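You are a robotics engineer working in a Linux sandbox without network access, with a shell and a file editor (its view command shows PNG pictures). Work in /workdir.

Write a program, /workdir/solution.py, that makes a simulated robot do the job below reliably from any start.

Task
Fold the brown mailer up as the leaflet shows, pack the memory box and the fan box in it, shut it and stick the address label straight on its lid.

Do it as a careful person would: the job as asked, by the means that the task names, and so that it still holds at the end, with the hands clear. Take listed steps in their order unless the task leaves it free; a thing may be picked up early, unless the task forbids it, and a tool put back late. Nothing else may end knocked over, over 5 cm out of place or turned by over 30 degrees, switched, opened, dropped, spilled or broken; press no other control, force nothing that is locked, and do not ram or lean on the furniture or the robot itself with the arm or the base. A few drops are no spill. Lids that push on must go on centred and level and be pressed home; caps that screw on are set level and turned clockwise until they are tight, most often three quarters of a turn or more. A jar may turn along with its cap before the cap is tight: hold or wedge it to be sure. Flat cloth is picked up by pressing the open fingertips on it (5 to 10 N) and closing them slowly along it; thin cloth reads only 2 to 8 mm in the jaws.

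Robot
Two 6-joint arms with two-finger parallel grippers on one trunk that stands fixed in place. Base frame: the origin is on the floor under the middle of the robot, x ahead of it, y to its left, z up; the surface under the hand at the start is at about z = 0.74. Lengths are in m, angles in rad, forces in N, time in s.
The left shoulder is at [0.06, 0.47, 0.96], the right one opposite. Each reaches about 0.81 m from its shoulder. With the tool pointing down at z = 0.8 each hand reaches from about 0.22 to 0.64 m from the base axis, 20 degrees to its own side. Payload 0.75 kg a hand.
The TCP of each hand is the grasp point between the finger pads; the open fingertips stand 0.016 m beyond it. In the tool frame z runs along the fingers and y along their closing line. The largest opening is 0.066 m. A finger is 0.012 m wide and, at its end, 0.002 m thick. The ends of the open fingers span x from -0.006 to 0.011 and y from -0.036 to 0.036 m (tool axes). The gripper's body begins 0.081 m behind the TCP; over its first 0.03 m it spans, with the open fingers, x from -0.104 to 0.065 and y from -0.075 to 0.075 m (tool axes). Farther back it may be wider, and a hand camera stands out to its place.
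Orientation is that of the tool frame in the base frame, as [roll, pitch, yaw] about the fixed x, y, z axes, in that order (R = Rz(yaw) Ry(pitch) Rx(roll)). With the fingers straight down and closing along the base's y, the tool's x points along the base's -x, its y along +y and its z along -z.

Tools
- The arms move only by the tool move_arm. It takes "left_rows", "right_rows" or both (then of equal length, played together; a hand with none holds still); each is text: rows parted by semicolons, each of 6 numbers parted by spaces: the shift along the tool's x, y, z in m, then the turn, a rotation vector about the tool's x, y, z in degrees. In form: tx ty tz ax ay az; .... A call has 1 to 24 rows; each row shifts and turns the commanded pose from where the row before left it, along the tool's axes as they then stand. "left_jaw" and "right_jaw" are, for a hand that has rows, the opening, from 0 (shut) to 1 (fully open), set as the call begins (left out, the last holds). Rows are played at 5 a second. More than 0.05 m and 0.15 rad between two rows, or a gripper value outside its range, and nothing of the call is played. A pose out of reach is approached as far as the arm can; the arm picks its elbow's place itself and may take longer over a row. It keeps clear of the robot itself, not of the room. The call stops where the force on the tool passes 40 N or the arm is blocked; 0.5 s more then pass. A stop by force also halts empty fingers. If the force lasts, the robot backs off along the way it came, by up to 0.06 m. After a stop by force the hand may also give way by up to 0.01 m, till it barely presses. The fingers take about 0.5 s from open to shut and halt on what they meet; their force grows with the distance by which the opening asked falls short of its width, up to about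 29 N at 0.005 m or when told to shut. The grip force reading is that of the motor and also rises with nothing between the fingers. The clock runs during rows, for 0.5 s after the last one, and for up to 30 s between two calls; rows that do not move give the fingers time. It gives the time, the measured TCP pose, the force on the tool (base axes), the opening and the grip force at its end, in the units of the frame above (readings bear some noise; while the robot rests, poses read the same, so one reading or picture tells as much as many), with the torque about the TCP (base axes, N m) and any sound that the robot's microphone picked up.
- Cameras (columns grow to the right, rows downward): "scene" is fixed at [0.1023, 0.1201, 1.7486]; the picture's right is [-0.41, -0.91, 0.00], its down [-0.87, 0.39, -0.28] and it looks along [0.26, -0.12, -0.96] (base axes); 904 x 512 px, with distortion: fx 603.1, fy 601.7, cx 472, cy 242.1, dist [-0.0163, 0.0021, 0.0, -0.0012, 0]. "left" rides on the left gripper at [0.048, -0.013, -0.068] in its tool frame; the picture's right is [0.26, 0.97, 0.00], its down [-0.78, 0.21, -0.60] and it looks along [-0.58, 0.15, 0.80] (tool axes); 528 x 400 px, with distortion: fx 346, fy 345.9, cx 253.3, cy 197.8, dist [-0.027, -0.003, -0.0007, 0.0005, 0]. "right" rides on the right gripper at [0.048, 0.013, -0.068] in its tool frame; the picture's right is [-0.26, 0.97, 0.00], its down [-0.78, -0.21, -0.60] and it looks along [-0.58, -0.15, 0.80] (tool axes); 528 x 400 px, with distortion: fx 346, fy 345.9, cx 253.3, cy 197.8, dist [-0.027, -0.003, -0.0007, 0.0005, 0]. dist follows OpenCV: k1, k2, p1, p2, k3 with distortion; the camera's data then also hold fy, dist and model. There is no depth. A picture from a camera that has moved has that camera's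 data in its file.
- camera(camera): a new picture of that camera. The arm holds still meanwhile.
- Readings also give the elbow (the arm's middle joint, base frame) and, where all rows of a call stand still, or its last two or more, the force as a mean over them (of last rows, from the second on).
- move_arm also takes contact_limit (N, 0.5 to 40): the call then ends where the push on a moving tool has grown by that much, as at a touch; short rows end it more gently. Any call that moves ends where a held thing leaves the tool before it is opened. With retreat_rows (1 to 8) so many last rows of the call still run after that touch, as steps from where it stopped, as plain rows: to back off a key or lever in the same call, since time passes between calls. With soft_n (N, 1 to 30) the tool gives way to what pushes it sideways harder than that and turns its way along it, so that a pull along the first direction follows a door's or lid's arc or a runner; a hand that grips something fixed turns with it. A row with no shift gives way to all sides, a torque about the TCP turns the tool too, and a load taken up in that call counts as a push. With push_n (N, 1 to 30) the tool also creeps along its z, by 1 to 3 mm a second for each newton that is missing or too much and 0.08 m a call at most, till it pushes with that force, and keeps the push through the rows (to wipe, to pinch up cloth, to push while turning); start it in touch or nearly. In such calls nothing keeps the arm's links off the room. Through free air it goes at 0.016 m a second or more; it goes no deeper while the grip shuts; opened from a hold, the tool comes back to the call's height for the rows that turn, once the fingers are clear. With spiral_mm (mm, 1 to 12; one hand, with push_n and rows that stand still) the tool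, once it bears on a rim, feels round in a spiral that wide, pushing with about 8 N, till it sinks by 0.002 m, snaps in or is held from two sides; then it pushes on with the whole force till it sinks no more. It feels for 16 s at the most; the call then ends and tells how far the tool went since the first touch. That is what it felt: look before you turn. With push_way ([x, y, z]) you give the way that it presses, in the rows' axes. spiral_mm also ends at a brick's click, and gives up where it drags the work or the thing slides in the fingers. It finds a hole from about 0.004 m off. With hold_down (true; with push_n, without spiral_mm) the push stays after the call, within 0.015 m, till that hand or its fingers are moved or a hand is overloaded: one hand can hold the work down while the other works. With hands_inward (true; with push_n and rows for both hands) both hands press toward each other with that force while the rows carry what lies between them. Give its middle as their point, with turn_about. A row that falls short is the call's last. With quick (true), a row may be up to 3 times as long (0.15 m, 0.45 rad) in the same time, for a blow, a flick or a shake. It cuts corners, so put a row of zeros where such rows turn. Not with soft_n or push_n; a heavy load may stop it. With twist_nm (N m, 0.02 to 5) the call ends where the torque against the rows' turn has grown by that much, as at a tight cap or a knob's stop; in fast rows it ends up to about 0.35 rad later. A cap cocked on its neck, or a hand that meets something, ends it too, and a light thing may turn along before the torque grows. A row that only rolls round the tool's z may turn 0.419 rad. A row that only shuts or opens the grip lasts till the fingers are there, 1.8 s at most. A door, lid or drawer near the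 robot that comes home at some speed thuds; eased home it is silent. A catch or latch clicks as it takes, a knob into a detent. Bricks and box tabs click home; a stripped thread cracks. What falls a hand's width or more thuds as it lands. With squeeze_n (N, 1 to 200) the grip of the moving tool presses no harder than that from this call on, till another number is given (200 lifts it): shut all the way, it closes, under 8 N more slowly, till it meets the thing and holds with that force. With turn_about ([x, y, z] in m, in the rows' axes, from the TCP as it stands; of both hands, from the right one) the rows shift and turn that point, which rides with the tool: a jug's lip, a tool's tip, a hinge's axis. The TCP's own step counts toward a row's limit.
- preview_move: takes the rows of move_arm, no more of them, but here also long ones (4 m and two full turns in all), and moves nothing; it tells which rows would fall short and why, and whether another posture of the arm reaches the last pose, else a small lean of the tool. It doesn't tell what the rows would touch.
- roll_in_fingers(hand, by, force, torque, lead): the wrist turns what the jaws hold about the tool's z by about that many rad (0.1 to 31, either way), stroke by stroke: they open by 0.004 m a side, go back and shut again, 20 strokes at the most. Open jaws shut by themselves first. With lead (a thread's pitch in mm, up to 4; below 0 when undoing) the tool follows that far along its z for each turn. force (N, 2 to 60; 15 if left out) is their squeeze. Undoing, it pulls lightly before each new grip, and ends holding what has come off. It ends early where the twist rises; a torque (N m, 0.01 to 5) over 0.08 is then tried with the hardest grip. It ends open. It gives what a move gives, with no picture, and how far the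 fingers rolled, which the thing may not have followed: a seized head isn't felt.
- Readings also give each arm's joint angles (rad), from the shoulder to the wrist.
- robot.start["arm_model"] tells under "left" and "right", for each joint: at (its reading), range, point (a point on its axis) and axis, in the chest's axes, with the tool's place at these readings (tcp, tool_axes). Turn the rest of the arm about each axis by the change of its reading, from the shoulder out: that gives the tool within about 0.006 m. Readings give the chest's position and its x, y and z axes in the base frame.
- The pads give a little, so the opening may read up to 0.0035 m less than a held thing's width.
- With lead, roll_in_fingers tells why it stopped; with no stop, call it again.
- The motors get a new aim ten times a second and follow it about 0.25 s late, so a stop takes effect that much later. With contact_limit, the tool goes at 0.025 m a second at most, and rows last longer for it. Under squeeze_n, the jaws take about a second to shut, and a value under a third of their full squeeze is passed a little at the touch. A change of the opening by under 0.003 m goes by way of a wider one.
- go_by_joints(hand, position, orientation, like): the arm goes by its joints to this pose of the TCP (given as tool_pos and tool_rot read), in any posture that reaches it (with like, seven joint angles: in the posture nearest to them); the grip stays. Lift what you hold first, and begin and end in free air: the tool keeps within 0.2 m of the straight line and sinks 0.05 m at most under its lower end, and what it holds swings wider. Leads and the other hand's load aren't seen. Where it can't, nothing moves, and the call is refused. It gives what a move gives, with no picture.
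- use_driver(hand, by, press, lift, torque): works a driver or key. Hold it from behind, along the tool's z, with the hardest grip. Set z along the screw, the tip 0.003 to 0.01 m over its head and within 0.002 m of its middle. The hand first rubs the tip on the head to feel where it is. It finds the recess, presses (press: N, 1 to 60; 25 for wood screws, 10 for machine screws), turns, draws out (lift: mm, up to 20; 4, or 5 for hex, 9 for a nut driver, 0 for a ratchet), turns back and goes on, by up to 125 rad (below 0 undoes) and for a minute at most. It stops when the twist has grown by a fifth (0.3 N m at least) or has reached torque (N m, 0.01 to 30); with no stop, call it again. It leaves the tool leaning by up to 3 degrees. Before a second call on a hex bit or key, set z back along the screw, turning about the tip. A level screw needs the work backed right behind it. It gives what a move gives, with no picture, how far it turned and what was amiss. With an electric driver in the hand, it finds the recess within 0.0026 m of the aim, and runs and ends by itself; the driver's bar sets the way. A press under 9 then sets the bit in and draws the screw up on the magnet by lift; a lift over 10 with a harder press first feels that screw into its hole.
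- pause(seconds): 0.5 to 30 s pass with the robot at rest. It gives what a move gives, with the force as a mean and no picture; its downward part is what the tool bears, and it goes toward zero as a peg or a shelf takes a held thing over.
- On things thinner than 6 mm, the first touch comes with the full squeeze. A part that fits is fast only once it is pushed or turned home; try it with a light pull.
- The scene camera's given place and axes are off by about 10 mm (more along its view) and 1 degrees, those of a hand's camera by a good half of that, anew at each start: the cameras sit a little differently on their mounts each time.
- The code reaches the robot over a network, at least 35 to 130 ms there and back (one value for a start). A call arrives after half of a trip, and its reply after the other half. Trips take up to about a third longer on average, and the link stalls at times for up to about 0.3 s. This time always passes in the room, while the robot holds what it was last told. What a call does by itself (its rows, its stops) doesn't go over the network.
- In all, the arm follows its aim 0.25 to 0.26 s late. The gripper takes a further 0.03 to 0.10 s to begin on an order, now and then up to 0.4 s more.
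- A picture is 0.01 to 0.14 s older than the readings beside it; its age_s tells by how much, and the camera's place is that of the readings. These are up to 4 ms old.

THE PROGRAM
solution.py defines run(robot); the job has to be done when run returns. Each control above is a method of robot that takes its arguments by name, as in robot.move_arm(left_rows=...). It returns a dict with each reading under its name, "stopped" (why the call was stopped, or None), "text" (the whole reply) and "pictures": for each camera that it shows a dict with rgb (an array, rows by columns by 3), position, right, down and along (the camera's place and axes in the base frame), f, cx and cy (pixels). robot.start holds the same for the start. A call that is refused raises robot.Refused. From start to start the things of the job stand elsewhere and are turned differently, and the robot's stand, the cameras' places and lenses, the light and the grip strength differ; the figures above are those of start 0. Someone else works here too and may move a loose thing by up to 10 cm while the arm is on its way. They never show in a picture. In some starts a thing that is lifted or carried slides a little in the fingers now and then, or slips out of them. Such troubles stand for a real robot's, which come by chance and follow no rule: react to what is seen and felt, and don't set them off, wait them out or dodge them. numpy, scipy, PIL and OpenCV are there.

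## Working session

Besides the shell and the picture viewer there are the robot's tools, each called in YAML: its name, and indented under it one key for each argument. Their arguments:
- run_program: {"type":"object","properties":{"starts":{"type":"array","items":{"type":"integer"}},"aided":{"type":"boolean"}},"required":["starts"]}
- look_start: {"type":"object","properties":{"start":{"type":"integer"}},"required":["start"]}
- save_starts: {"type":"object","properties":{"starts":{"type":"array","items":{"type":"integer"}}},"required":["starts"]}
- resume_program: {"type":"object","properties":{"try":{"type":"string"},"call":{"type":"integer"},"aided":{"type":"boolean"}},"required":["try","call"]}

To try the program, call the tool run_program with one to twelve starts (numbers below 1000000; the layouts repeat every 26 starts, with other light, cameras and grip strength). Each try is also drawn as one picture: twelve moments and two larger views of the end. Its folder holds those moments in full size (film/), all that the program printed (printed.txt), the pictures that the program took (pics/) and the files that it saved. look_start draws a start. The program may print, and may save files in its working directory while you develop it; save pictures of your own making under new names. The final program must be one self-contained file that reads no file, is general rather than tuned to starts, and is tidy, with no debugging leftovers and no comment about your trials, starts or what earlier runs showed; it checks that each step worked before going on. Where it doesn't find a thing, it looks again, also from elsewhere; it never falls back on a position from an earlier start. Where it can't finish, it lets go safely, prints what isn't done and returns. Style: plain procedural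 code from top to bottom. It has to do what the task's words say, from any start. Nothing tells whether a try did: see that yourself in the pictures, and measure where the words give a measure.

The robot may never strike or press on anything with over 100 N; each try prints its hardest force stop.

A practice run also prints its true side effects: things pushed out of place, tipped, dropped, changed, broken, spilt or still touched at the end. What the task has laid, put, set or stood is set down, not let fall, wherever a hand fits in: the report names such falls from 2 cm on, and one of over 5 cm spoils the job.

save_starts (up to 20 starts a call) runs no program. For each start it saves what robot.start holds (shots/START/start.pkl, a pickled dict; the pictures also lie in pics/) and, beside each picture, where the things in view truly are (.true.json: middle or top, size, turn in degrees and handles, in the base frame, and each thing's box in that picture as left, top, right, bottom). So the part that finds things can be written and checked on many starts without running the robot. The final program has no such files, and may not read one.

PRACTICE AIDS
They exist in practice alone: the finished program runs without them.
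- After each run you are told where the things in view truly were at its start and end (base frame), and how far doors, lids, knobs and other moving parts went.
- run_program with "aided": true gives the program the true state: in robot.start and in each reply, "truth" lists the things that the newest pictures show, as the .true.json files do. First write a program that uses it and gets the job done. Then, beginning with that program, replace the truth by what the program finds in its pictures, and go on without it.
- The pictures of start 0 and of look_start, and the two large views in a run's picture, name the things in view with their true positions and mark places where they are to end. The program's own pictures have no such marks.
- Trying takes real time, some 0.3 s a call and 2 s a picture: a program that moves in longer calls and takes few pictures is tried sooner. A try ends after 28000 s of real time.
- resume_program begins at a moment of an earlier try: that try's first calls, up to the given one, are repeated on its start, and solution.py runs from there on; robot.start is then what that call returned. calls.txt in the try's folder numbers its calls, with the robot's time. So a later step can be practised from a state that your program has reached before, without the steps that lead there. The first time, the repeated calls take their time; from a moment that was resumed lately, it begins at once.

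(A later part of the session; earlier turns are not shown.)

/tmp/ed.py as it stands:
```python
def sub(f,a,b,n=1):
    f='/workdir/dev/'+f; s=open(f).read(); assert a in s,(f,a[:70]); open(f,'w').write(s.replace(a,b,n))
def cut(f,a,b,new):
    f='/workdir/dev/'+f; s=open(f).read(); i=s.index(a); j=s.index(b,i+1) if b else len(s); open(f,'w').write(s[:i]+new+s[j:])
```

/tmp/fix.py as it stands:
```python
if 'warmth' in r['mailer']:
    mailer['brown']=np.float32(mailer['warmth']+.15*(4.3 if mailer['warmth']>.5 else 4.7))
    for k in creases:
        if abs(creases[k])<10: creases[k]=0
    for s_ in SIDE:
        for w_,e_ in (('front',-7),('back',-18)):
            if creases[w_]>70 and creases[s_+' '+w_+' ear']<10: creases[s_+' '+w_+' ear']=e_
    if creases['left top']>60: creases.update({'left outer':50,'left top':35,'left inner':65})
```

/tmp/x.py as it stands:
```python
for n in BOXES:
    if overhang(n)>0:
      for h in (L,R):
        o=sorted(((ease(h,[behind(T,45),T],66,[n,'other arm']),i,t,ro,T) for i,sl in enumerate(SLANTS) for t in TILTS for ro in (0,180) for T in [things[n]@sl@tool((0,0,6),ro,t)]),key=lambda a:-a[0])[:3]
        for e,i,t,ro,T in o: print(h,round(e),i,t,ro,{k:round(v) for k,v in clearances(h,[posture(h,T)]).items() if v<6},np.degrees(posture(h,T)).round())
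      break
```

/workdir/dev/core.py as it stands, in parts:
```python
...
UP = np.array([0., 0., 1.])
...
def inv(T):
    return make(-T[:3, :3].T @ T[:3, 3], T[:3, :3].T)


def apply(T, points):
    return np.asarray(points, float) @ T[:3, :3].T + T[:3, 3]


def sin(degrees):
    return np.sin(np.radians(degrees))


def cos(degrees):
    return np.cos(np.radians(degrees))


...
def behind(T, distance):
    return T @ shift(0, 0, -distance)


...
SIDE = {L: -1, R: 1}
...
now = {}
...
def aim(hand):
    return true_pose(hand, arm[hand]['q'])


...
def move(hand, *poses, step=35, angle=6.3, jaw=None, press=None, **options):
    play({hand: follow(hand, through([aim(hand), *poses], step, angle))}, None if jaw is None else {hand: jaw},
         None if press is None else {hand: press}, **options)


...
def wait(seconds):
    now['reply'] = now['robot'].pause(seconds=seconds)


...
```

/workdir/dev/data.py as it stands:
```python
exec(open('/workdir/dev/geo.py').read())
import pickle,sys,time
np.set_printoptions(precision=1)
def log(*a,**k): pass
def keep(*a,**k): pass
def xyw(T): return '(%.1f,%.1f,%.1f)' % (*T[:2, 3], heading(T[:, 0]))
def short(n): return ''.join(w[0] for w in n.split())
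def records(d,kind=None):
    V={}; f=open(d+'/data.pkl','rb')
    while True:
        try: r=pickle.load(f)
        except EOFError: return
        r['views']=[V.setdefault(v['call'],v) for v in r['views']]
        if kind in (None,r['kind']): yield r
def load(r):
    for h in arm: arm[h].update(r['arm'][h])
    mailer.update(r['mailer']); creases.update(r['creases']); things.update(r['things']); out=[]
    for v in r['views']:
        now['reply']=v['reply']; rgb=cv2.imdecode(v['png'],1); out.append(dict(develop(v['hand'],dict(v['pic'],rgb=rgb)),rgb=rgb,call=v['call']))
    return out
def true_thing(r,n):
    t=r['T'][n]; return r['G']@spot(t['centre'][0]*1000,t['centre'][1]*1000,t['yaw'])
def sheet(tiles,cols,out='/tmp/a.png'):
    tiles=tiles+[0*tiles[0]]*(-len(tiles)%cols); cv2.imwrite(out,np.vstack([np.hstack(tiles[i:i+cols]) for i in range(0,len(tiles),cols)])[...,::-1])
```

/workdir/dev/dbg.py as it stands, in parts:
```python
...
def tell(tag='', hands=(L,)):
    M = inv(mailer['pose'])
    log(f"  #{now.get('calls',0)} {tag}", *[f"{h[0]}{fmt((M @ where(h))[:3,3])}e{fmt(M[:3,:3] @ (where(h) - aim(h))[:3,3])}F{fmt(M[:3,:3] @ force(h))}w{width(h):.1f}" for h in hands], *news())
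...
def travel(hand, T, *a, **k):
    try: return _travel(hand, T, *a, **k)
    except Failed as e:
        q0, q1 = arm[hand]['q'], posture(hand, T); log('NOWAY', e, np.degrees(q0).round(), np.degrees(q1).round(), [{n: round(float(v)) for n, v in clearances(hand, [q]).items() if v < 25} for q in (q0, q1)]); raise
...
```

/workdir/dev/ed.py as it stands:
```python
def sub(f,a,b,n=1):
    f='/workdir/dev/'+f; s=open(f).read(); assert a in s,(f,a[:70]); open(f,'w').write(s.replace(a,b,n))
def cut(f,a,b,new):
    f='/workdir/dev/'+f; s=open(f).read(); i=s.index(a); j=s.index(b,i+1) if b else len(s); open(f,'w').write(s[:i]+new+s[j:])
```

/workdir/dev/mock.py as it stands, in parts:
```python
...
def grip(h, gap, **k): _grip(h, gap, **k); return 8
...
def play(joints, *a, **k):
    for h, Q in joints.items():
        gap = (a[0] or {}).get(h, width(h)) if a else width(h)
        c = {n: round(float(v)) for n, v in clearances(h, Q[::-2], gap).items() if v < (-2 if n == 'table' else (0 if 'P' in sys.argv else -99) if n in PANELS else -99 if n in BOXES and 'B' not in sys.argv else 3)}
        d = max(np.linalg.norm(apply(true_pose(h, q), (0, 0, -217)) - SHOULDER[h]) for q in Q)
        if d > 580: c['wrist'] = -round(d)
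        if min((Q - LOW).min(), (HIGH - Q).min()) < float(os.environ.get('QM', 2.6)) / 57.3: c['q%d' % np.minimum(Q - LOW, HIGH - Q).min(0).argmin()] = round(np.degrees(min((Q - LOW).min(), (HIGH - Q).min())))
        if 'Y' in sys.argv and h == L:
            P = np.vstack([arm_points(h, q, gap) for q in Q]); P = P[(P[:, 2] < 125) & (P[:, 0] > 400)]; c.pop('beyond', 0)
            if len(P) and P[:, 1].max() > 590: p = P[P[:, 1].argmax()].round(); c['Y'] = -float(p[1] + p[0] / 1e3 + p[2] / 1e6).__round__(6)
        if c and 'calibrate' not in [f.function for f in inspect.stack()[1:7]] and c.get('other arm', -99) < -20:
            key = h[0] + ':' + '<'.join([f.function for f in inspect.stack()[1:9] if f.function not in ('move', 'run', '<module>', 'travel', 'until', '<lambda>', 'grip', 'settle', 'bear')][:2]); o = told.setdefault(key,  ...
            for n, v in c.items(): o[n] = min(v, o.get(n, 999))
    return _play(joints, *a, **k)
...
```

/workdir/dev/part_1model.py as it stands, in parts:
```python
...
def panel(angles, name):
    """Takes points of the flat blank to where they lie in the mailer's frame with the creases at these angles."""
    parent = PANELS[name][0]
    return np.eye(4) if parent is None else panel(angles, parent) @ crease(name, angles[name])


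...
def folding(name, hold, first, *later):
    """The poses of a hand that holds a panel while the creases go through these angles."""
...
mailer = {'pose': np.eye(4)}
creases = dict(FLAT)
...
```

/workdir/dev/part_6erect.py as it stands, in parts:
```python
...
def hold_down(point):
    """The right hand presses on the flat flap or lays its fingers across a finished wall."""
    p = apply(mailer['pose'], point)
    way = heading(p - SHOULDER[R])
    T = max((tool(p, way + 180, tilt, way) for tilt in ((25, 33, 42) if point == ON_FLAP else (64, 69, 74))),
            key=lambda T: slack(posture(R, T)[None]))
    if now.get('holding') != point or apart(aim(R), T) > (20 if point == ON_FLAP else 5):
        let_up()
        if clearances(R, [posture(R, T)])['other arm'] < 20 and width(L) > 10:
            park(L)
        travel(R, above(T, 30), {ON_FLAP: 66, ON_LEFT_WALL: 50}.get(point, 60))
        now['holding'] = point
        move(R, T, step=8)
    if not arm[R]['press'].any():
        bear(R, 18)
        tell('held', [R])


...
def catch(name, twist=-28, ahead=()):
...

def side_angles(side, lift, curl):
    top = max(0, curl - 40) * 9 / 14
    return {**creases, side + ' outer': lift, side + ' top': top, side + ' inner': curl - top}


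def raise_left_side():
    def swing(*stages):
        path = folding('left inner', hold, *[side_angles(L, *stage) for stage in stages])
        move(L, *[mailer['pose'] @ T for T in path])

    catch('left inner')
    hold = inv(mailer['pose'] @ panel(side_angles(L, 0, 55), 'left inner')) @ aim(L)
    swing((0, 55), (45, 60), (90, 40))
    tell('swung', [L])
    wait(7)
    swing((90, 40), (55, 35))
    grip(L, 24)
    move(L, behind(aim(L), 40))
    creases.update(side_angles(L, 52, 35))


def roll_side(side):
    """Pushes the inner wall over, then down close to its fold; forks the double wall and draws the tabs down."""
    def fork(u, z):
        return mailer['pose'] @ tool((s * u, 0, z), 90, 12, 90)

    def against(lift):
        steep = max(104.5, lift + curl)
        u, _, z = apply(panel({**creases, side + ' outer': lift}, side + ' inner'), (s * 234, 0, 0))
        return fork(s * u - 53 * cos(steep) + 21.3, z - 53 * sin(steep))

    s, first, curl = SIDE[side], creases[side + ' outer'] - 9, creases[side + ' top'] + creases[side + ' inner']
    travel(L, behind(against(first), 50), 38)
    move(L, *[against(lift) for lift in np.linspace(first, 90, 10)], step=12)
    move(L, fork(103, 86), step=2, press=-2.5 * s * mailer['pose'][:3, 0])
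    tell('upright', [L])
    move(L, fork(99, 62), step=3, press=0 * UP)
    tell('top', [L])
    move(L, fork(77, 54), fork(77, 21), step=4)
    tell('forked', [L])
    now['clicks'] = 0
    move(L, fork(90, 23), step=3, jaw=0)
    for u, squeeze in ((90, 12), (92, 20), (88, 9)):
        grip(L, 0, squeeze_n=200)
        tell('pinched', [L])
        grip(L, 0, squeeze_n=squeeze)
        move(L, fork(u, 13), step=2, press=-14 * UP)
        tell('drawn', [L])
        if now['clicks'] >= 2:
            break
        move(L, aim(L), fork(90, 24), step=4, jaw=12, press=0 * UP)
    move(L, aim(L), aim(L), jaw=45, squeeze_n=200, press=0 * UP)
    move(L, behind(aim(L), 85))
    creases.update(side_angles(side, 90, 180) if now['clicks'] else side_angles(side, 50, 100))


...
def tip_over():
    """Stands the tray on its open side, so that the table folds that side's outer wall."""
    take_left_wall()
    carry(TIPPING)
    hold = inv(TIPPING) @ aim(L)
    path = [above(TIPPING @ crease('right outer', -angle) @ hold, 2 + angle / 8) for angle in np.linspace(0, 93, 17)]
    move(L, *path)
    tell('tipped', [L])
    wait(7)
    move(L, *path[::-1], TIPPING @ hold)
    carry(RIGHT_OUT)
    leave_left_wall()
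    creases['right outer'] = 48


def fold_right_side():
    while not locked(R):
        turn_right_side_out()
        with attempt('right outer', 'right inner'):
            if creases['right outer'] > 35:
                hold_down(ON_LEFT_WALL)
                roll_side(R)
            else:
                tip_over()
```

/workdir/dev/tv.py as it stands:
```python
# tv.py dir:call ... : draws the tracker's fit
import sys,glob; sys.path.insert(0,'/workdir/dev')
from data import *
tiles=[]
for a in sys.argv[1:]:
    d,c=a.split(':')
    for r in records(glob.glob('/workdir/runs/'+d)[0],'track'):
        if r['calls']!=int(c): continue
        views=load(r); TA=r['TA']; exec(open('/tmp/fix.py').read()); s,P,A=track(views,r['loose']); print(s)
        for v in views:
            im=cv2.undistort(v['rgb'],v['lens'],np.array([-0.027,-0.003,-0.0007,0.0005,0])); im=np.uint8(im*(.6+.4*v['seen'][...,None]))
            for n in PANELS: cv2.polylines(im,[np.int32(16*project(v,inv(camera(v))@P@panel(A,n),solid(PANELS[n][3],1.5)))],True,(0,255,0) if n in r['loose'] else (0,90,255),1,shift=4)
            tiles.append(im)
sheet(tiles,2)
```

resume_program:
  try: "054_start43"
  call: 225
  aided: true

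```text
start 43: the program ran to its end; ended at 628 s after 66 calls; force stops 1, the hardest at 46 N; side effects: mailer right inner is still touched; picture: runs/057_start43/film.png
truly, at the start (base frame, m): brown mailer middle [0.418, 0.257, 0.741], turned -78.0 degrees; memory box middle [0.375, -0.023, 0.748], turned -9.0 degrees; brown mailer inside top [0.422, 0.258, 0.743], turned -78.0 degrees; fan box middle [0.352, -0.138, 0.751], turned 154.0 degrees; address label middle [0.38, -0.269, 0.815], turned -83.0 degrees; brown mailer right front ear middle [0.354, 0.126, 0.741], turned to -0.0 degrees (shut 90.0, open 0.0); brown mailer front wall middle [0.33, 0.238, 0.741], turned to 0.0 degrees (shut 90.0, open 0.0); brown mailer right outer wall middle [0.444, 0.132, 0.741], turned to -0.0 degrees (shut 90.0, open 0.0); brown mailer right wall top middle [0.452, 0.095, 0.741], turned to 0.0 degrees (shut 90.0, open 0.0); brown mailer right inner wall middle [0.459, 0.059, 0.741], turned to 0.0 degrees (shut 90.0, open 0.0); brown mailer left front ear middle [0.308, 0.351, 0.741], turned to -0.0 degrees (shut 90.0, open 0.0); label feeder middle [0.405, -0.266, 0.777], turned -83.0 degrees; brown mailer right back ear middle [0.529, 0.162, 0.741], turned to 0.0 degrees (shut 90.0, open 0.0); brown mailer back wall middle [0.507, 0.275, 0.741], turned to -0.0 degrees (shut 90.0, open 0.0); brown mailer left outer wall middle [0.392, 0.382, 0.741], turned to -0.0 degrees (shut 90.0, open 0.0); brown mailer left wall top middle [0.385, 0.418, 0.741], turned to 0.0 degrees (shut 90.0, open 0.0)
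truly, at the end (base frame, m): brown mailer middle [0.408, 0.287, 0.741], turned -117.0 degrees; memory box middle [0.375, -0.023, 0.748], turned -9.0 degrees; brown mailer inside top [0.411, 0.285, 0.743], turned -117.0 degrees; fan box middle [0.352, -0.138, 0.751], turned 154.0 degrees; address label middle [0.38, -0.269, 0.815], turned -83.0 degrees; brown mailer right inner wall middle [0.316, 0.108, 0.741], turned to 0.2 degrees (shut 90.0, open 0.0); brown mailer right wall top middle [0.332, 0.141, 0.742], turned to -0.2 degrees (shut 90.0, open 0.0); brown mailer right outer wall middle [0.35, 0.174, 0.742], turned to 0.0 degrees (shut 90.0, open 0.0); brown mailer right front ear middle [0.3, 0.213, 0.774], turned to -7.5 degrees (shut 90.0, open 0.0); brown mailer right back ear middle [0.414, 0.156, 0.774], turned to -17.2 degrees (shut 90.0, open 0.0); brown mailer right lid wing middle [0.414, 0.163, 0.864], turned to 0.5 degrees (shut 90.0, open 0.0); brown mailer tuck flap middle [0.466, 0.257, 0.949], turned to 0.1 degrees (shut 90.0, open 0.0); brown mailer front wall middle [0.355, 0.314, 0.775], turned to 85.8 degrees (shut 90.0, open 0.0); brown mailer back wall middle [0.46, 0.26, 0.776], turned to 86.8 degrees (shut 90.0, open 0.0); brown mailer lid middle [0.463, 0.259, 0.864], turned to 1.2 degrees (shut 90.0, open 0.0); brown mailer left lid wing middle [0.512, 0.354, 0.864], turned to 1.2 degrees (shut 90.0, open 0.0)
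truly, parts that move: brown mailer right front ear turns from 90 (shut) to 0 (open) degrees: -0 at the start, -7.6 to -0 on the way, -7.5 at the end; brown mailer front wall turns from 90 (shut) to 0 (open) degrees: 0 at the start, 0 to 92.5 on the way, 85.8 at the end; brown mailer right outer wall turns from 90 (shut) to 0 (open) degrees: -0 at the start, -3.9 to 0.9 on the way, 0 at the end; brown mailer right wall top turns from 90 (shut) to 0 (open) degrees: 0 at the start, -0.5 to 2.8 on the way, -0.2 at the end; brown mailer right inner wall turns from 90 (shut) to 0 (open) degrees: 0 at the start, 0 to 3.7 on the way, 0.2 at the end; brown mailer left front ear turns from 90 (shut) to 0 (open) degrees: -0 at the start, -0 to 113.2 on the way, 83.4 at the end; brown mailer right back ear turns from 90 (shut) to 0 (open) degrees: 0 at the start, -17.4 to 0 on the way, -17.2 at the end; brown mailer back wall turns from 90 (shut) to 0 (open) degrees: -0 at the start, -0 to 89.7 on the way, 86.8 at the end
FAILED fold_left_side
```

```bash
cd /workdir; cut -c1-150 runs/057_start43/log.txt | sed -n 3,26p
```

```text
#248 look 0.95 0.4s moved (-0.5,-1.0,0.3) err (-0.6,0.7,0.2) tilt 0 f=81/84 lfe=92/82 lo=47 li=33 
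  #252 upright l(-101,2,90)e(2,2,4)F(-5,5,-0)w36.9
  #253 top l(-102,4,70)e(-3,4,8)F(1,-2,14)w38.1 lt=11 li=115
  #254 forked l(-76,1,23)e(1,1,2)F(1,0,4)w38.1 li=137
  #256 pinched l(-89,0,23)e(1,0,0)F(3,-6,1)w8.2 lt=58 li=121
  #258 drawn l(-89,0,15)e(1,0,2)F(1,2,15)w9.1
  #260 pinched l(-89,-0,25)e(1,-0,1)F(1,-1,-0)w8.0
  #262 drawn l(-89,1,17)e(3,1,4)F(2,-0,20)w8.5
  #264 pinched l(-88,-3,23)e(2,-3,-1)F(0,-0,-5)w8.4 M(1,1,-0)t2 ro=-4 ri=4
  #266 drawn l(-89,-6,8)e(-1,-6,-5)F(-3,3,8)w9.0 ro=-0 ri=0
#275 look 0.91 0.5s moved (0.4,-0.6,0.2) err (-0.2,0.1,-0.6) tilt 0 lfe=92/82 lo=49 lt=52 li=58 
  #279 upright l(-94,1,86)e(9,1,0)F(-1,-1,-5)w38.3 lfe=82 lbe=85 lo=52 lt=34 li=75
  #280 top l(-96,3,76)e(3,3,14)F(3,-11,33)w39.1 lt=25 li=92
  !! 281 {'stopped': 'stopped in row 8 (left hand): the force on the tool passed its limit at 46 N (the readings are from after the '}
>> Trying again: stopped in row 8 (left hand): the force on the tool passed its limit at 46 N (the readings are from after the stop); the commanded po
#290 look 0.92 0.4s moved (-0.2,3.3,-0.7) err (0.0,0.3,-0.3) tilt 0 lo=51 li=66 
         ~~~~^^
  File "solution.py", line 1635, in fold_left_side
    with attempt('left outer', 'left inner'):
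         ~~~~~~~^^^^^^^^^^^^^^^^^^^^^^^^^^^^
    return next(self.gen)
  File "solution.py", line 933, in attempt
    raise Failed('it did not work in several tries')
```

```bash
cd /workdir/dev; python3 - <<'E'
from ed import *
f='part_6erect.py'
cut(f,"def raise_left_side():","def roll_side",'''def raise_left_side():
    """Lifts the side by its inner wall, and pulls inward while bending on, so that the crease next to it breaks too."""
    def swing(*stages):
        path = folding('left inner', hold, *[side_angles(L, *stage) for stage in stages])
        move(L, *[mailer['pose'] @ T for T in path])

    catch('left inner')
    hold = inv(mailer['pose'] @ panel(side_angles(L, 0, 0, 55), 'left inner')) @ aim(L)
    swing((0, 0, 55), (45, 5, 50), (90, 5, 30))
    tell('swung', [L])
    move(L, *[aim(L)] * 6, press=7 * mailer['pose'][:3, 0] - 6 * UP)
    tell('pulled', [L])
    swing((90, 5, 30), (90, 40, 32))
    tell('curled', [L])
    wait(3)
    move(L, *[aim(L)] * 4, press=0 * UP)
    tell('eased', [L])
    wait(3)
    swing((90, 40, 32), (55, 18, 28))
    grip(L, 24)
    move(L, behind(aim(L), 40))
    tell('left', [L])
    creases.update(side_angles(L, 50, 18, 27))


''')
cut(f,"def side_angles(","def raise_left_side",'''def side_angles(side, outer, top, inner):
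    return {**creases, side + ' outer': outer, side + ' top': top, side + ' inner': inner}


''')
sub(f,"side_angles(side, 90, 180) if now['clicks'] else side_angles(side, 50, 100)","side_angles(side, 90, 90, 90) if now['clicks'] else side_angles(side, 50, 35, 65)")
sub(f,"((90, 12), (92, 20), (88, 9))","((90, 12), (92, 20))")
sub(f,"step=4, jaw=12,","step=4, jaw=15,")
E
./b fold_left_side;  QM=6 ./m "17 1 0 2" F P | sed 's/.*crease_back//' | cut -c1-500
```

```text
23:07:50
17  283/ 4 {}
1  294/ 5 {SWEPT fold_front: {leaflet: 5}, drag: 96, l:swing<crease_front: {q1: 5}, l:swing<raise_left_side: {other arm: -24}}
0  306/ 5 {sets: rf , drag: 67}
2  290/ 6 {SWEPT crease_front: {memory box: 0}, SWEPT start_back: {memory box: 0}, SWEPT carry_by_front: {memory box: 8}}
```

```bash
cd /workdir/dev; python3 - <<'E'
from ed import *
sub('mock.py',"c.get('other arm', -99) < -20","c.get('other arm', -99) < float(os.environ.get('OA', -20))")
s=open('part_6erect.py').read().replace('(90, 40, 32)','(90, 32, 30)'); open('part_6erect.py','w').write(s)
E
./b fold_left_side;  OA=3 ./m "17 1 0 2 5" F P | sed 's/.*carry_by_front//' | cut -c1-300;  ./b - 054_start26:fold_left_ears 054_start43:fold_left_ears
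```

```text
23:08:08
17  282/ 4 {l:swing<raise_left_side: {other arm: -6}, l:raise_left_side<fold_left_side: {other arm: -6}}
1  294/ 4 {SWEPT fold_front: {leaflet: 5}, drag: 96, l:swing<raise_left_side: {other arm: -26}, l:raise_left_side<fold_left_side: {other arm: -26}}
0  305/ 5 {sets: rf , drag: 67, l:swing<raise_left_side: {other arm: -6}, l:raise_left_side<fold_left_side: {other arm: -6}}
: {memory box: 8}, l:swing<raise_left_side: {other arm: -6}, l:raise_left_side<fold_left_side: {other arm: -6}}
5  296/ 4 {drag: 128, l:swing<raise_left_side: {other arm: -26}, l:raise_left_side<fold_left_side: {other arm: -26}}
23:08:22runs/054_start26/state_fold_left_ears.pkl clock 540.9 ['256', '540.9', 's']
runs/054_start43/state_fold_left_ears.pkl clock 482.2 ['225', '482.2', 's']
```

```bash
cd /workdir/dev; python3 - <<'E'
from ed import *
sub('part_6erect.py',"((25, 33, 42) if point","((42, 48) if point")
E
./b fold_left_side;  OA=3 QM=6 ./m "17 1 3 4" F P | sed 's/.*carry_by_front//' | cut -c1-300;  ./b - 054_start26:fold_left_ears 054_start43:fold_left_ears
```

```text
23:08:29
17  282/ 4 {}
1  294/ 5 {SWEPT fold_front: {leaflet: 5}, drag: 96, l:swing<crease_front: {q1: 5}}
3  291/ 5 {drag: 67}
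4  339/ 5 {sets: rf rm , SWEPT fold_front: {leaflet: 8}, drag: 192}
23:08:39runs/054_start26/state_fold_left_ears.pkl clock 540.9 ['256', '540.9', 's']
runs/054_start43/state_fold_left_ears.pkl clock 482.2 ['225', '482.2', 's']
```

resume_program:
  try: "054_start43"
  call: 225
  aided: true

```text
start 43: the program ran to its end; ended at 861 s after 160 calls; force stops 2, the hardest at 40 N; side effects: none; picture: runs/058_start43/film.png
truly, at the start (base frame, m): brown mailer middle [0.418, 0.257, 0.741], turned -78.0 degrees; memory box middle [0.375, -0.023, 0.748], turned -9.0 degrees; brown mailer inside top [0.422, 0.258, 0.743], turned -78.0 degrees; fan box middle [0.352, -0.138, 0.751], turned 154.0 degrees; address label middle [0.38, -0.269, 0.815], turned -83.0 degrees; brown mailer right front ear middle [0.354, 0.126, 0.741], turned to -0.0 degrees (shut 90.0, open 0.0); brown mailer front wall middle [0.33, 0.238, 0.741], turned to 0.0 degrees (shut 90.0, open 0.0); brown mailer right outer wall middle [0.444, 0.132, 0.741], turned to -0.0 degrees (shut 90.0, open 0.0); brown mailer right wall top middle [0.452, 0.095, 0.741], turned to 0.0 degrees (shut 90.0, open 0.0); brown mailer right inner wall middle [0.459, 0.059, 0.741], turned to 0.0 degrees (shut 90.0, open 0.0); brown mailer left front ear middle [0.308, 0.351, 0.741], turned to -0.0 degrees (shut 90.0, open 0.0); label feeder middle [0.405, -0.266, 0.777], turned -83.0 degrees; brown mailer right back ear middle [0.529, 0.162, 0.741], turned to 0.0 degrees (shut 90.0, open 0.0); brown mailer back wall middle [0.507, 0.275, 0.741], turned to -0.0 degrees (shut 90.0, open 0.0); brown mailer left outer wall middle [0.392, 0.382, 0.741], turned to -0.0 degrees (shut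 90.0, open 0.0); brown mailer left wall top middle [0.385, 0.418, 0.741], turned to 0.0 degrees (shut 90.0, open 0.0)
truly, at the end (base frame, m): brown mailer middle [0.378, 0.243, 0.741], turned 60.0 degrees; memory box middle [0.375, -0.023, 0.748], turned -9.0 degrees; brown mailer inside top [0.375, 0.245, 0.743], turned 60.0 degrees; fan box middle [0.352, -0.138, 0.751], turned 154.0 degrees; address label middle [0.38, -0.269, 0.815], turned -83.0 degrees; brown mailer left wall top middle [0.333, 0.165, 0.809], turned to 94.0 degrees (shut 90.0, open 0.0); brown mailer left outer wall middle [0.332, 0.162, 0.776], turned to 89.6 degrees (shut 90.0, open 0.0); brown mailer left lid wing middle [0.267, 0.183, 0.864], turned to 1.5 degrees (shut 90.0, open 0.0); brown mailer front wall middle [0.43, 0.214, 0.775], turned to 84.9 degrees (shut 90.0, open 0.0); brown mailer back wall middle [0.327, 0.273, 0.776], turned to 85.2 degrees (shut 90.0, open 0.0); brown mailer lid middle [0.32, 0.277, 0.864], turned to -0.2 degrees (shut 90.0, open 0.0); brown mailer tuck flap middle [0.314, 0.28, 0.949], turned to 0.0 degrees (shut 90.0, open 0.0); brown mailer right front ear middle [0.453, 0.305, 0.776], turned to 87.9 degrees (shut 90.0, open 0.0); brown mailer right back ear middle [0.395, 0.34, 0.776], turned to 84.3 degrees (shut 90.0, open 0.0); brown mailer right lid wing middle [0.377, 0.367, 0.864], turned to 9.0 degrees (shut 90.0, open 0.0); brown mailer right outer wall middle [0.436, 0.343, 0.768], turned to 50.5 degrees (shut 90.0, open 0.0)
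truly, parts that move: brown mailer right front ear turns from 90 (shut) to 0 (open) degrees: -0 at the start, -7.6 to 149.3 on the way, 87.9 at the end; brown mailer front wall turns from 90 (shut) to 0 (open) degrees: 0 at the start, 0 to 92.5 on the way, 84.9 at the end; brown mailer right outer wall turns from 90 (shut) to 0 (open) degrees: -0 at the start, -0.4 to 91.3 on the way, 50.5 at the end; brown mailer right wall top turns from 90 (shut) to 0 (open) degrees: 0 at the start, -0.5 to 20.8 on the way, 9.6 at the end; brown mailer right inner wall turns from 90 (shut) to 0 (open) degrees: 0 at the start, 0 to 9.5 on the way, 1.3 at the end; brown mailer left front ear turns from 90 (shut) to 0 (open) degrees: -0 at the start, -0 to 106.1 on the way, 89.5 at the end; brown mailer right back ear turns from 90 (shut) to 0 (open) degrees: 0 at the start, -17.4 to 142.1 on the way, 84.3 at the end; brown mailer back wall turns from 90 (shut) to 0 (open) degrees: -0 at the start, -0 to 89.7 on the way, 85.2 at the end
FAILED fold_right_side
```

```bash
cd /workdir; cut -c1-150 runs/058_start43/log.txt | grep -v '^    \|File' | head -60
```

```text
  #236 caught l(-193,-13,42)e(-1,2,3)F(-6,6,-4)w1.9 f=86 b=90 lfe=82 lbe=85 lo=3 lt=7 li=44 rfe=-8 rbe=-17
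  #238 swung l(-69,-14,113)e(-3,1,2)F(-1,-6,3)w1.9 lfe=89 lbe=90 lo=89 lt=4 li=32
  #239 pulled l(-62,-14,109)e(3,1,-1)F(-9,1,8)w3.0 lfe=93 lbe=98 lt=10
  #240 curled l(-47,-13,98)e(2,2,5)F(-13,-12,28)w2.3 lfe=102 lbe=119 lt=31
  #242 eased l(-50,-13,100)e(-0,2,7)F(-0,-4,5)w1.9 b=86 lfe=93 lbe=94 lt=25 li=36
  #246 left l(-120,-34,142)e(-3,0,1)F(-2,6,-2)w23.9 lfe=83 lbe=85 lo=51 lt=14 li=28
#252 look 0.91 0.3s moved (0.1,-0.9,0.3) err (0.0,0.9,0.2) tilt 0 f=84/86 lfe=92/83 lo=49 li=27 
  #256 upright l(-100,3,87)e(3,3,1)F(-4,6,-2)w37.5 lfe=90 lbe=90 lo=90 lt=20 li=33
  #257 top l(-101,4,69)e(-2,4,7)F(2,1,13)w37.8 lo=84 lt=68 li=55
  #258 forked l(-77,1,23)e(0,1,2)F(0,2,4)w37.7 lo=89 lt=93
  #260 pinched l(-90,-1,24)e(0,-1,1)F(3,-7,5)w8.2 lt=67 li=113
  !! 262 {'heard': 'click, click'}
  #262 drawn l(-89,-0,15)e(1,-0,2)F(1,2,17)w9.2 lt=80 li=100
#270 look 0.87 0.3s moved (0.9,0.4,-0.1) err (0.9,1.2,0.1) tilt 0 lo=89 li=90 
MARK fold_left_side 271 clock 588 cpu 2 pics 44
#286 look 0.86 0.3s moved (1.7,-3.1,-0.0) err (-1.4,-0.3,-0.4) tilt 0 lt=90/80 li=90/100 
  #289 held r(-80,1,73)e(-0,6,-1)F(5,-1,21)w50.1 lt=94 li=86
  #293 right back ear l(58,27,20)e(2,-2,1)F(1,-9,-5)w0.2 rbe=142
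#303 look 0.82 0.4s moved (-2.4,-2.2,0.3) err (-1.9,-1.7,0.9) tilt 1 l=4/1 lt=90/95 li=90/85 rbe=96/84 ro=4 BAD
  #305 right front ear l(58,-29,18)e(2,0,-1)F(1,-1,3)w0.0 rfe=149 rbe=84
#315 look 0.87 0.4s moved (-1.9,-1.7,0.9) err (-1.0,-1.3,0.9) tilt 1 lt=90/95 li=90/85 rfe=89/88 
MARK fold_right_ears 316 clock 709 cpu 5 pics 50
  #323 tipped l(144,-12,207)e(-3,-4,11)F(-6,-2,21)w12.6 M(115,10,40)t82 l=-9 rfe=87
#334 look 0.85 0.5s moved (0.3,2.1,-0.3) err (-0.5,-0.6,0.3) tilt 0 ro=39/38 ri=-0/1 rw=9/9 
  #337 held r(-80,-1,73)e(-0,4,-1)F(4,1,20)w50.3 l=-1 ro=38 rw=9
  #340 upright l(108,-2,87)e(5,-2,1)F(7,-7,0)w36.4 rfe=97 rbe=97 ro=91 rt=13 ri=10
  #341 top l(113,-4,70)e(14,-4,8)F(5,-0,18)w36.4 rfe=105 rbe=105 rt=20 ri=5
  !! 342 {'stopped': 'stopped in row 11 (left hand): the force on the tool passed its limit at 40 N (the readings are from after the'}
>> Trying again: stopped in row 11 (left hand): the force on the tool passed its limit at 40 N (the readings are from after the stop); the commanded p
#351 look 0.78 0.4s moved (-34.1,-4.5,-7.4) err (-0.6,-0.8,-0.1) tilt 0 li=90/86 ro=59 rt=9 ri=-20 rw=10 
#366 look 0.83 0.3s moved (-0.9,-1.7,0.1) err (-1.0,-1.0,-0.3) tilt 0 ro=50 rt=12/9 ri=-6/1 rw=8/9 
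  #369 held r(-80,-1,74)e(-0,4,-0)F(4,1,20)w50.0 rfe=88 rbe=84 ro=50 rt=9 ri=1
  #373 upright l(108,-2,87)e(5,-2,1)F(8,-8,-1)w36.3 M(1,1,0)t2 rfe=101 rbe=101 ro=91 rt=19 ri=6
  #374 top l(113,-3,71)e(14,-3,9)F(5,-1,16)w36.4 rfe=104 rbe=105
  !! 375 {'stopped': 'stopped in row 11 (left hand): the force on the tool passed its limit at 40 N (the readings are from after the'}
>> Trying again: stopped in row 11 (left hand): the force on the tool passed its limit at 40 N (the readings are from after the stop); the commanded p
#384 look 0.77 0.3s moved (-25.3,-6.0,-7.5) err (-0.7,-0.9,0.2) tilt 0 li=90/85 ro=57 rt=4 ri=-7 
<run_path>.Failed: it did not work in several tries
```

```bash
cd /workdir/dev; python3 - <<'E'
from ed import *
f='part_6erect.py'
s=open(f).read().replace('(90, 32, 30)','(90, 24, 38)').replace("press=7 * mailer['pose'][:3, 0] - 6 * UP","press=7 * mailer['pose'][:3, 0] - 3 * UP"); open(f,'w').write(s)
sub(f,"side_angles(L, 50, 18, 27)","side_angles(L, 50, 14, 28)")
cut(f,"    def against(lift):","    tell('top', [L])",'''    def against(*angles):
        steep, depth = max(104.5, sum(angles)), 53 if side == L else 36
        u, _, z = apply(panel(side_angles(side, *angles), side + ' inner'), (s * 234, 0, 0))
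        return fork(s * u - depth * cos(steep) + 21.3, z - depth * sin(steep))

    s, (outer, top, inner) = SIDE[side], [creases[side + part] for part in (' outer', ' top', ' inner')]
    travel(L, behind(against(outer - 9, top, inner), 65), 38)
    move(L, *[against(angle, top, inner) for angle in np.linspace(outer - 9, 90, 10)], step=12)
    move(L, against(90, 18, inner + 5), step=2, press=-2.5 * s * mailer['pose'][:3, 0])
    tell('upright', [L])
    move(L, *[against(90, angle, inner + 15) for angle in np.linspace(20, 85, 9)], press=0 * UP)
''')
sub(f,"creases['right outer'] > 35","creases['right outer'] > 26")
sub(f,"creases['right outer'] = 48","creases['right outer'] = 42")
E
./b -; ./m "0 1 17" F; ./b - 054_start26:fold_left_ears 058_start43:fold_right_ears
```

```text
23:20:46
1  790/ 10 {SWEPT fold_front: {leaflet: 5}, drag: 96, sets: rm lm rf lf }
0  811/ 11 {sets: rf rm lm rf lf , drag: 67}
17  735/ 9 {sets: lm rf lf }
23:21:06runs/054_start26/state_fold_left_ears.pkl clock 540.9 ['256', '540.9', 's']
runs/058_start43/state_fold_right_ears.pkl clock 708.9 ['316', '708.9', 's']
```

resume_program:
  try: "058_start43"
  call: 316
  aided: true

```text
start 43: the program ran to its end; ended at 1282 s after 269 calls; force stops 1, the hardest at 49 N; side effects: none; picture: runs/059_start43/film.png
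truly, at the start (base frame, m): brown mailer middle [0.418, 0.257, 0.741], turned -78.0 degrees; memory box middle [0.375, -0.023, 0.748], turned -9.0 degrees; brown mailer inside top [0.422, 0.258, 0.743], turned -78.0 degrees; fan box middle [0.352, -0.138, 0.751], turned 154.0 degrees; address label middle [0.38, -0.269, 0.815], turned -83.0 degrees; brown mailer right front ear middle [0.354, 0.126, 0.741], turned to -0.0 degrees (shut 90.0, open 0.0); brown mailer front wall middle [0.33, 0.238, 0.741], turned to 0.0 degrees (shut 90.0, open 0.0); brown mailer right outer wall middle [0.444, 0.132, 0.741], turned to -0.0 degrees (shut 90.0, open 0.0); brown mailer right wall top middle [0.452, 0.095, 0.741], turned to 0.0 degrees (shut 90.0, open 0.0); brown mailer right inner wall middle [0.459, 0.059, 0.741], turned to 0.0 degrees (shut 90.0, open 0.0); brown mailer left front ear middle [0.308, 0.351, 0.741], turned to -0.0 degrees (shut 90.0, open 0.0); label feeder middle [0.405, -0.266, 0.777], turned -83.0 degrees; brown mailer right back ear middle [0.529, 0.162, 0.741], turned to 0.0 degrees (shut 90.0, open 0.0); brown mailer back wall middle [0.507, 0.275, 0.741], turned to -0.0 degrees (shut 90.0, open 0.0); brown mailer left outer wall middle [0.392, 0.382, 0.741], turned to -0.0 degrees (shut 90.0, open 0.0); brown mailer left wall top middle [0.385, 0.418, 0.741], turned to 0.0 degrees (shut 90.0, open 0.0)
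truly, at the end (base frame, m): brown mailer middle [0.377, 0.211, 0.742], turned -76.0 degrees; memory box middle [0.377, 0.21, 0.751], turned -76.0 degrees; brown mailer inside top [0.381, 0.212, 0.743], turned -76.0 degrees; fan box middle [0.377, 0.21, 0.771], turned -77.0 degrees; address label middle [0.38, -0.269, 0.815], turned -83.0 degrees; brown mailer tuck flap middle [0.412, 0.22, 0.948], turned to 0.0 degrees (shut 90.0, open 0.0); brown mailer lid middle [0.423, 0.223, 0.864], turned to 6.5 degrees (shut 90.0, open 0.0); brown mailer right lid wing middle [0.421, 0.132, 0.861], turned to 77.2 degrees (shut 90.0, open 0.0); brown mailer left lid wing middle [0.395, 0.327, 0.864], turned to 3.4 degrees (shut 90.0, open 0.0); brown mailer right wall top middle [0.399, 0.124, 0.809], turned to 94.9 degrees (shut 90.0, open 0.0); brown mailer left wall top middle [0.354, 0.299, 0.809], turned to 93.2 degrees (shut 90.0, open 0.0); brown mailer back wall middle [0.431, 0.225, 0.776], turned to 91.1 degrees (shut 90.0, open 0.0); brown mailer right inner wall middle [0.398, 0.128, 0.775], turned to 84.5 degrees (shut 90.0, open 0.0); brown mailer front wall middle [0.319, 0.196, 0.775], turned to 85.3 degrees (shut 90.0, open 0.0); brown mailer right outer wall middle [0.4, 0.121, 0.776], turned to 89.6 degrees (shut 90.0, open 0.0); brown mailer right front ear middle [0.366, 0.115, 0.776], turned to 89.5 degrees (shut 90.0, open 0.0)
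truly, parts that move: brown mailer right front ear turns from 90 (shut) to 0 (open) degrees: -0 at the start, -7.6 to 149.3 on the way, 89.5 at the end; brown mailer front wall turns from 90 (shut) to 0 (open) degrees: 0 at the start, 0 to 92.5 on the way, 85.3 at the end; brown mailer right outer wall turns from 90 (shut) to 0 (open) degrees: -0 at the start, -0.4 to 90.4 on the way, 89.6 at the end; brown mailer right wall top turns from 90 (shut) to 0 (open) degrees: 0 at the start, -0.5 to 95.9 on the way, 94.9 at the end; brown mailer right inner wall turns from 90 (shut) to 0 (open) degrees: 0 at the start, 0 to 111.1 on the way, 84.5 at the end; brown mailer left front ear turns from 90 (shut) to 0 (open) degrees: -0 at the start, -0 to 106.1 on the way, 89.5 at the end; brown mailer right back ear turns from 90 (shut) to 0 (open) degrees: 0 at the start, -17.4 to 142.1 on the way, 89.5 at the end; brown mailer back wall turns from 90 (shut) to 0 (open) degrees: -0 at the start, -0 to 91.1 on the way, 91.1 at the end
FAILED shut
```

```bash
cd /workdir; cut -c1-170 runs/059_start43/log.txt | grep -v '^    \|File' | sed 's/ lt=90\/9[0-9]//; s/ li=90\/8[0-9]//; s/ rt=90\/9[0-9]//; s/ ri=90\/8[0-9]//; s/ tilt 0//' | head -80
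```

```text
  #323 tipped l(144,-13,207)e(-2,-5,11)F(-6,-2,21)w12.7 M(115,10,40)t82 l=-9 rfe=87
#334 look 0.89 0.5s moved (0.2,3.0,-0.6) err (-0.6,0.2,0.0) ro=39/38 ri=0/1 rw=7/10 
  #337 held r(-81,0,74)e(-1,5,-0)F(7,0,19)w50.0 l=-1 ro=38 rw=10
  #340 upright l(99,-2,106)e(-3,-2,2)F(4,-4,-1)w36.8 M(0,1,-0)t2 rfe=90 ro=90 rt=14 ri=10
  #341 top l(80,-2,68)e(2,-2,2)F(1,-2,7)w37.3 rbe=90 rt=95
  #342 forked l(75,-2,21)e(-2,-2,0)F(-0,-1,4)w37.8 ri=55
  #344 pinched l(88,-1,22)e(-2,-1,-1)F(-2,-1,-3)w8.1 rt=69 ri=111
  !! 346 {'heard': 'click, click'}
  #346 drawn l(88,-2,13)e(-2,-2,-0)F(-2,-3,17)w9.1 rt=80 ri=100
#354 look 0.80 0.4s moved (-2.1,-9.0,0.3) err (-0.1,-9.9,0.3) f=94/85 b=76/85 l=10/-1 ro=89 rt=90/80 ri=90 rw=10 BAD
MARK fold_right_side 355 clock 800 cpu 3 pics 54
  #359 right wing l(37,56,130)e(0,-2,2)F(3,-4,-3)w20.1 l=3 rw=160
#370 look 0.84 0.4s moved (-0.6,0.9,0.6) err (-0.6,0.9,0.6) b=84/85 rw=95/95 
MARK fold_right_wing 371 clock 842 cpu 4 pics 56
#388 look 0.90 0.3s moved (-5.8,0.5,-0.1) err (0.0,0.3,-0.5) rt=90/80 ri=90/99 
  #391 seen memory box 0.81 (379.7,-23.1,-9.0) err (-0.8,-1.0,-0.4) z8 t0
  #394 seen memory box 0.48 off(0.0,-2.0,-2.0) err (-0.8,-3.0,-2.4) z8 t0
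  #397 took memory box l(262,37,4)e(-1,1,-2)F(-9,-6,2)w44.3 l=-1 rw=95
  #402 seen memory box 0.34 off(0.0,0.0,0.0) err (0.2,0.8,-0.6) z98 t9
  #407 set memory box l(0,-3,17)e(-2,-1,-1)F(-1,-4,3)w44.3
  #413 seen memory box 0.75 (372.4,242.1,-96.6) err (-0.4,-0.6,0.0) z11 t0
  #417 seen fan box 0.86 (357.1,-137.6,153.5) err (1.2,0.7,-0.9) z11 t0
  #421 seen fan box 0.83 off(2.0,0.0,0.0) err (3.2,0.7,-0.9) z11 t0
  #423 took fan box r(379,27,5)e(1,-1,-1)F(5,-3,3)w50.5 M(-1,-5,1)t0
  #427 seen fan box 0.71 off(0.0,0.0,2.0) err (-0.2,0.8,1.8) z33 t0
  #432 set fan box r(216,-37,7)e(-2,1,0)F(-2,0,2)w50.5 M(-1,-5,1)t0
  #438 seen fan box 0.89 (312.0,31.0,91.0) err (-0.3,0.3,0.6) z11 t0
  #441 seen fan box 0.74 off(0.0,0.0,-0.0) err (-0.3,0.3,0.6) z11 t0
  #445 took fan box l(217,-38,3)e(-4,1,-3)F(-7,-5,3)w50.5 M(-1,-5,1)t0
  #450 seen fan box 0.52 off(-2.0,0.0,-0.0) err (-1.4,2.0,0.7) z101 t9
  #456 set fan box l(0,-5,35)e(-2,1,-1)F(-3,-4,2)w50.5 M(-1,-5,1)t0
  #462 seen fan box 0.84 (371.1,240.3,-98.6) err (1.3,0.4,-1.0) z31 t0
MARK pack 463 clock 994 cpu 7 pics 69
  #466 held r(80,-10,73)e(-1,-2,-1)F(-1,1,22)w60.5 M(-1,-5,1)t0 ri=97
  #469 left wing l(-39,62,128)e(-2,3,-0)F(-1,2,3)w19.9 M(-2,-7,2)t0 b=91 l=14 lw=5 rt=85
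#478 look 0.50 0.4s moved (-6.7,-8.9,10.1) err (0.8,10.3,-0.4) f=76/85 b=101/91 l=-1/10 lw=4 rbe=84/90 BAD
#492 look 0.83 0.4s moved (-1.7,-1.5,0.4) err (-0.1,-0.3,0.1) l=9/8 rbe=84/90 
  #495 held r(80,-11,73)e(-1,-3,-1)F(-2,0,20)w60.7 l=8 rt=93 ri=86
  #499 left wing l(-40,50,129)e(-3,4,1)F(-2,2,5)w19.8 M(9,-17,11)t0 l=12
#508 look 0.44 0.5s moved (7.8,2.1,12.8) err (0.7,20.9,0.9) f=66/85 b=110/91 l=-9/10 lw=94/4 rbe=84/90 BAD
#523 look 0.78 0.3s moved (-0.9,-7.7,0.1) err (0.6,-6.5,-0.3) f=93/85 l=9/7 BAD
  #526 held r(79,-10,73)e(-2,-2,-1)F(-1,2,20)w60.4 l=7
  #529 left wing l(-41,50,129)e(-4,5,1)F(-2,2,3)w19.6 M(10,-16,10)t0 l=11
#538 look 0.79 0.5s moved (11.8,-16.2,11.2) err (0.9,1.4,0.2) b=93/91 l=8/10 lw=2/4 rbe=84/90 
#553 look 0.62 0.4s moved (1.8,-12.1,0.8) err (2.3,-11.0,0.4) f=96/85 l=3/7 t=6/0 rw=102/95 BAD
  #556 held r(79,-12,73)e(-2,-4,-1)F(-3,-0,20)w60.6 l=7 lt=91
  #560 left wing l(-41,47,129)e(-4,6,1)F(-1,3,4)w19.7 M(11,-18,11)t0 l=13
#569 look 0.42 0.5s moved (14.9,-10.2,11.5) err (4.3,7.8,-0.5) f=81/85 b=99/91 l=2/10 lw=120 rbe=84/90 BAD
  !! 573 {'stopped': 'stopped in row 4 (left hand): the force on the tool passed its limit at 49 N (the readings are from after the '}
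>> Trying again: stopped in row 4 (left hand): the force on the tool passed its limit at 49 N (the readings are from after the stop); the commanded pose is now the measur
#584 look 0.68 0.3s moved (18.5,14.3,10.0) err (0.4,-11.6,1.0) f=96/85 b=84/91 l=13/6 lw=120/3 rw=80/77 BAD
<run_path>.Failed: it did not work in several tries
```

```bash
cd /workdir; python3 dev/tv.py 059_start43:354 059_start43:508 059_start43:553
```

```text
0.8033333333333333
0.44472361809045224
0.6197564276048715
```

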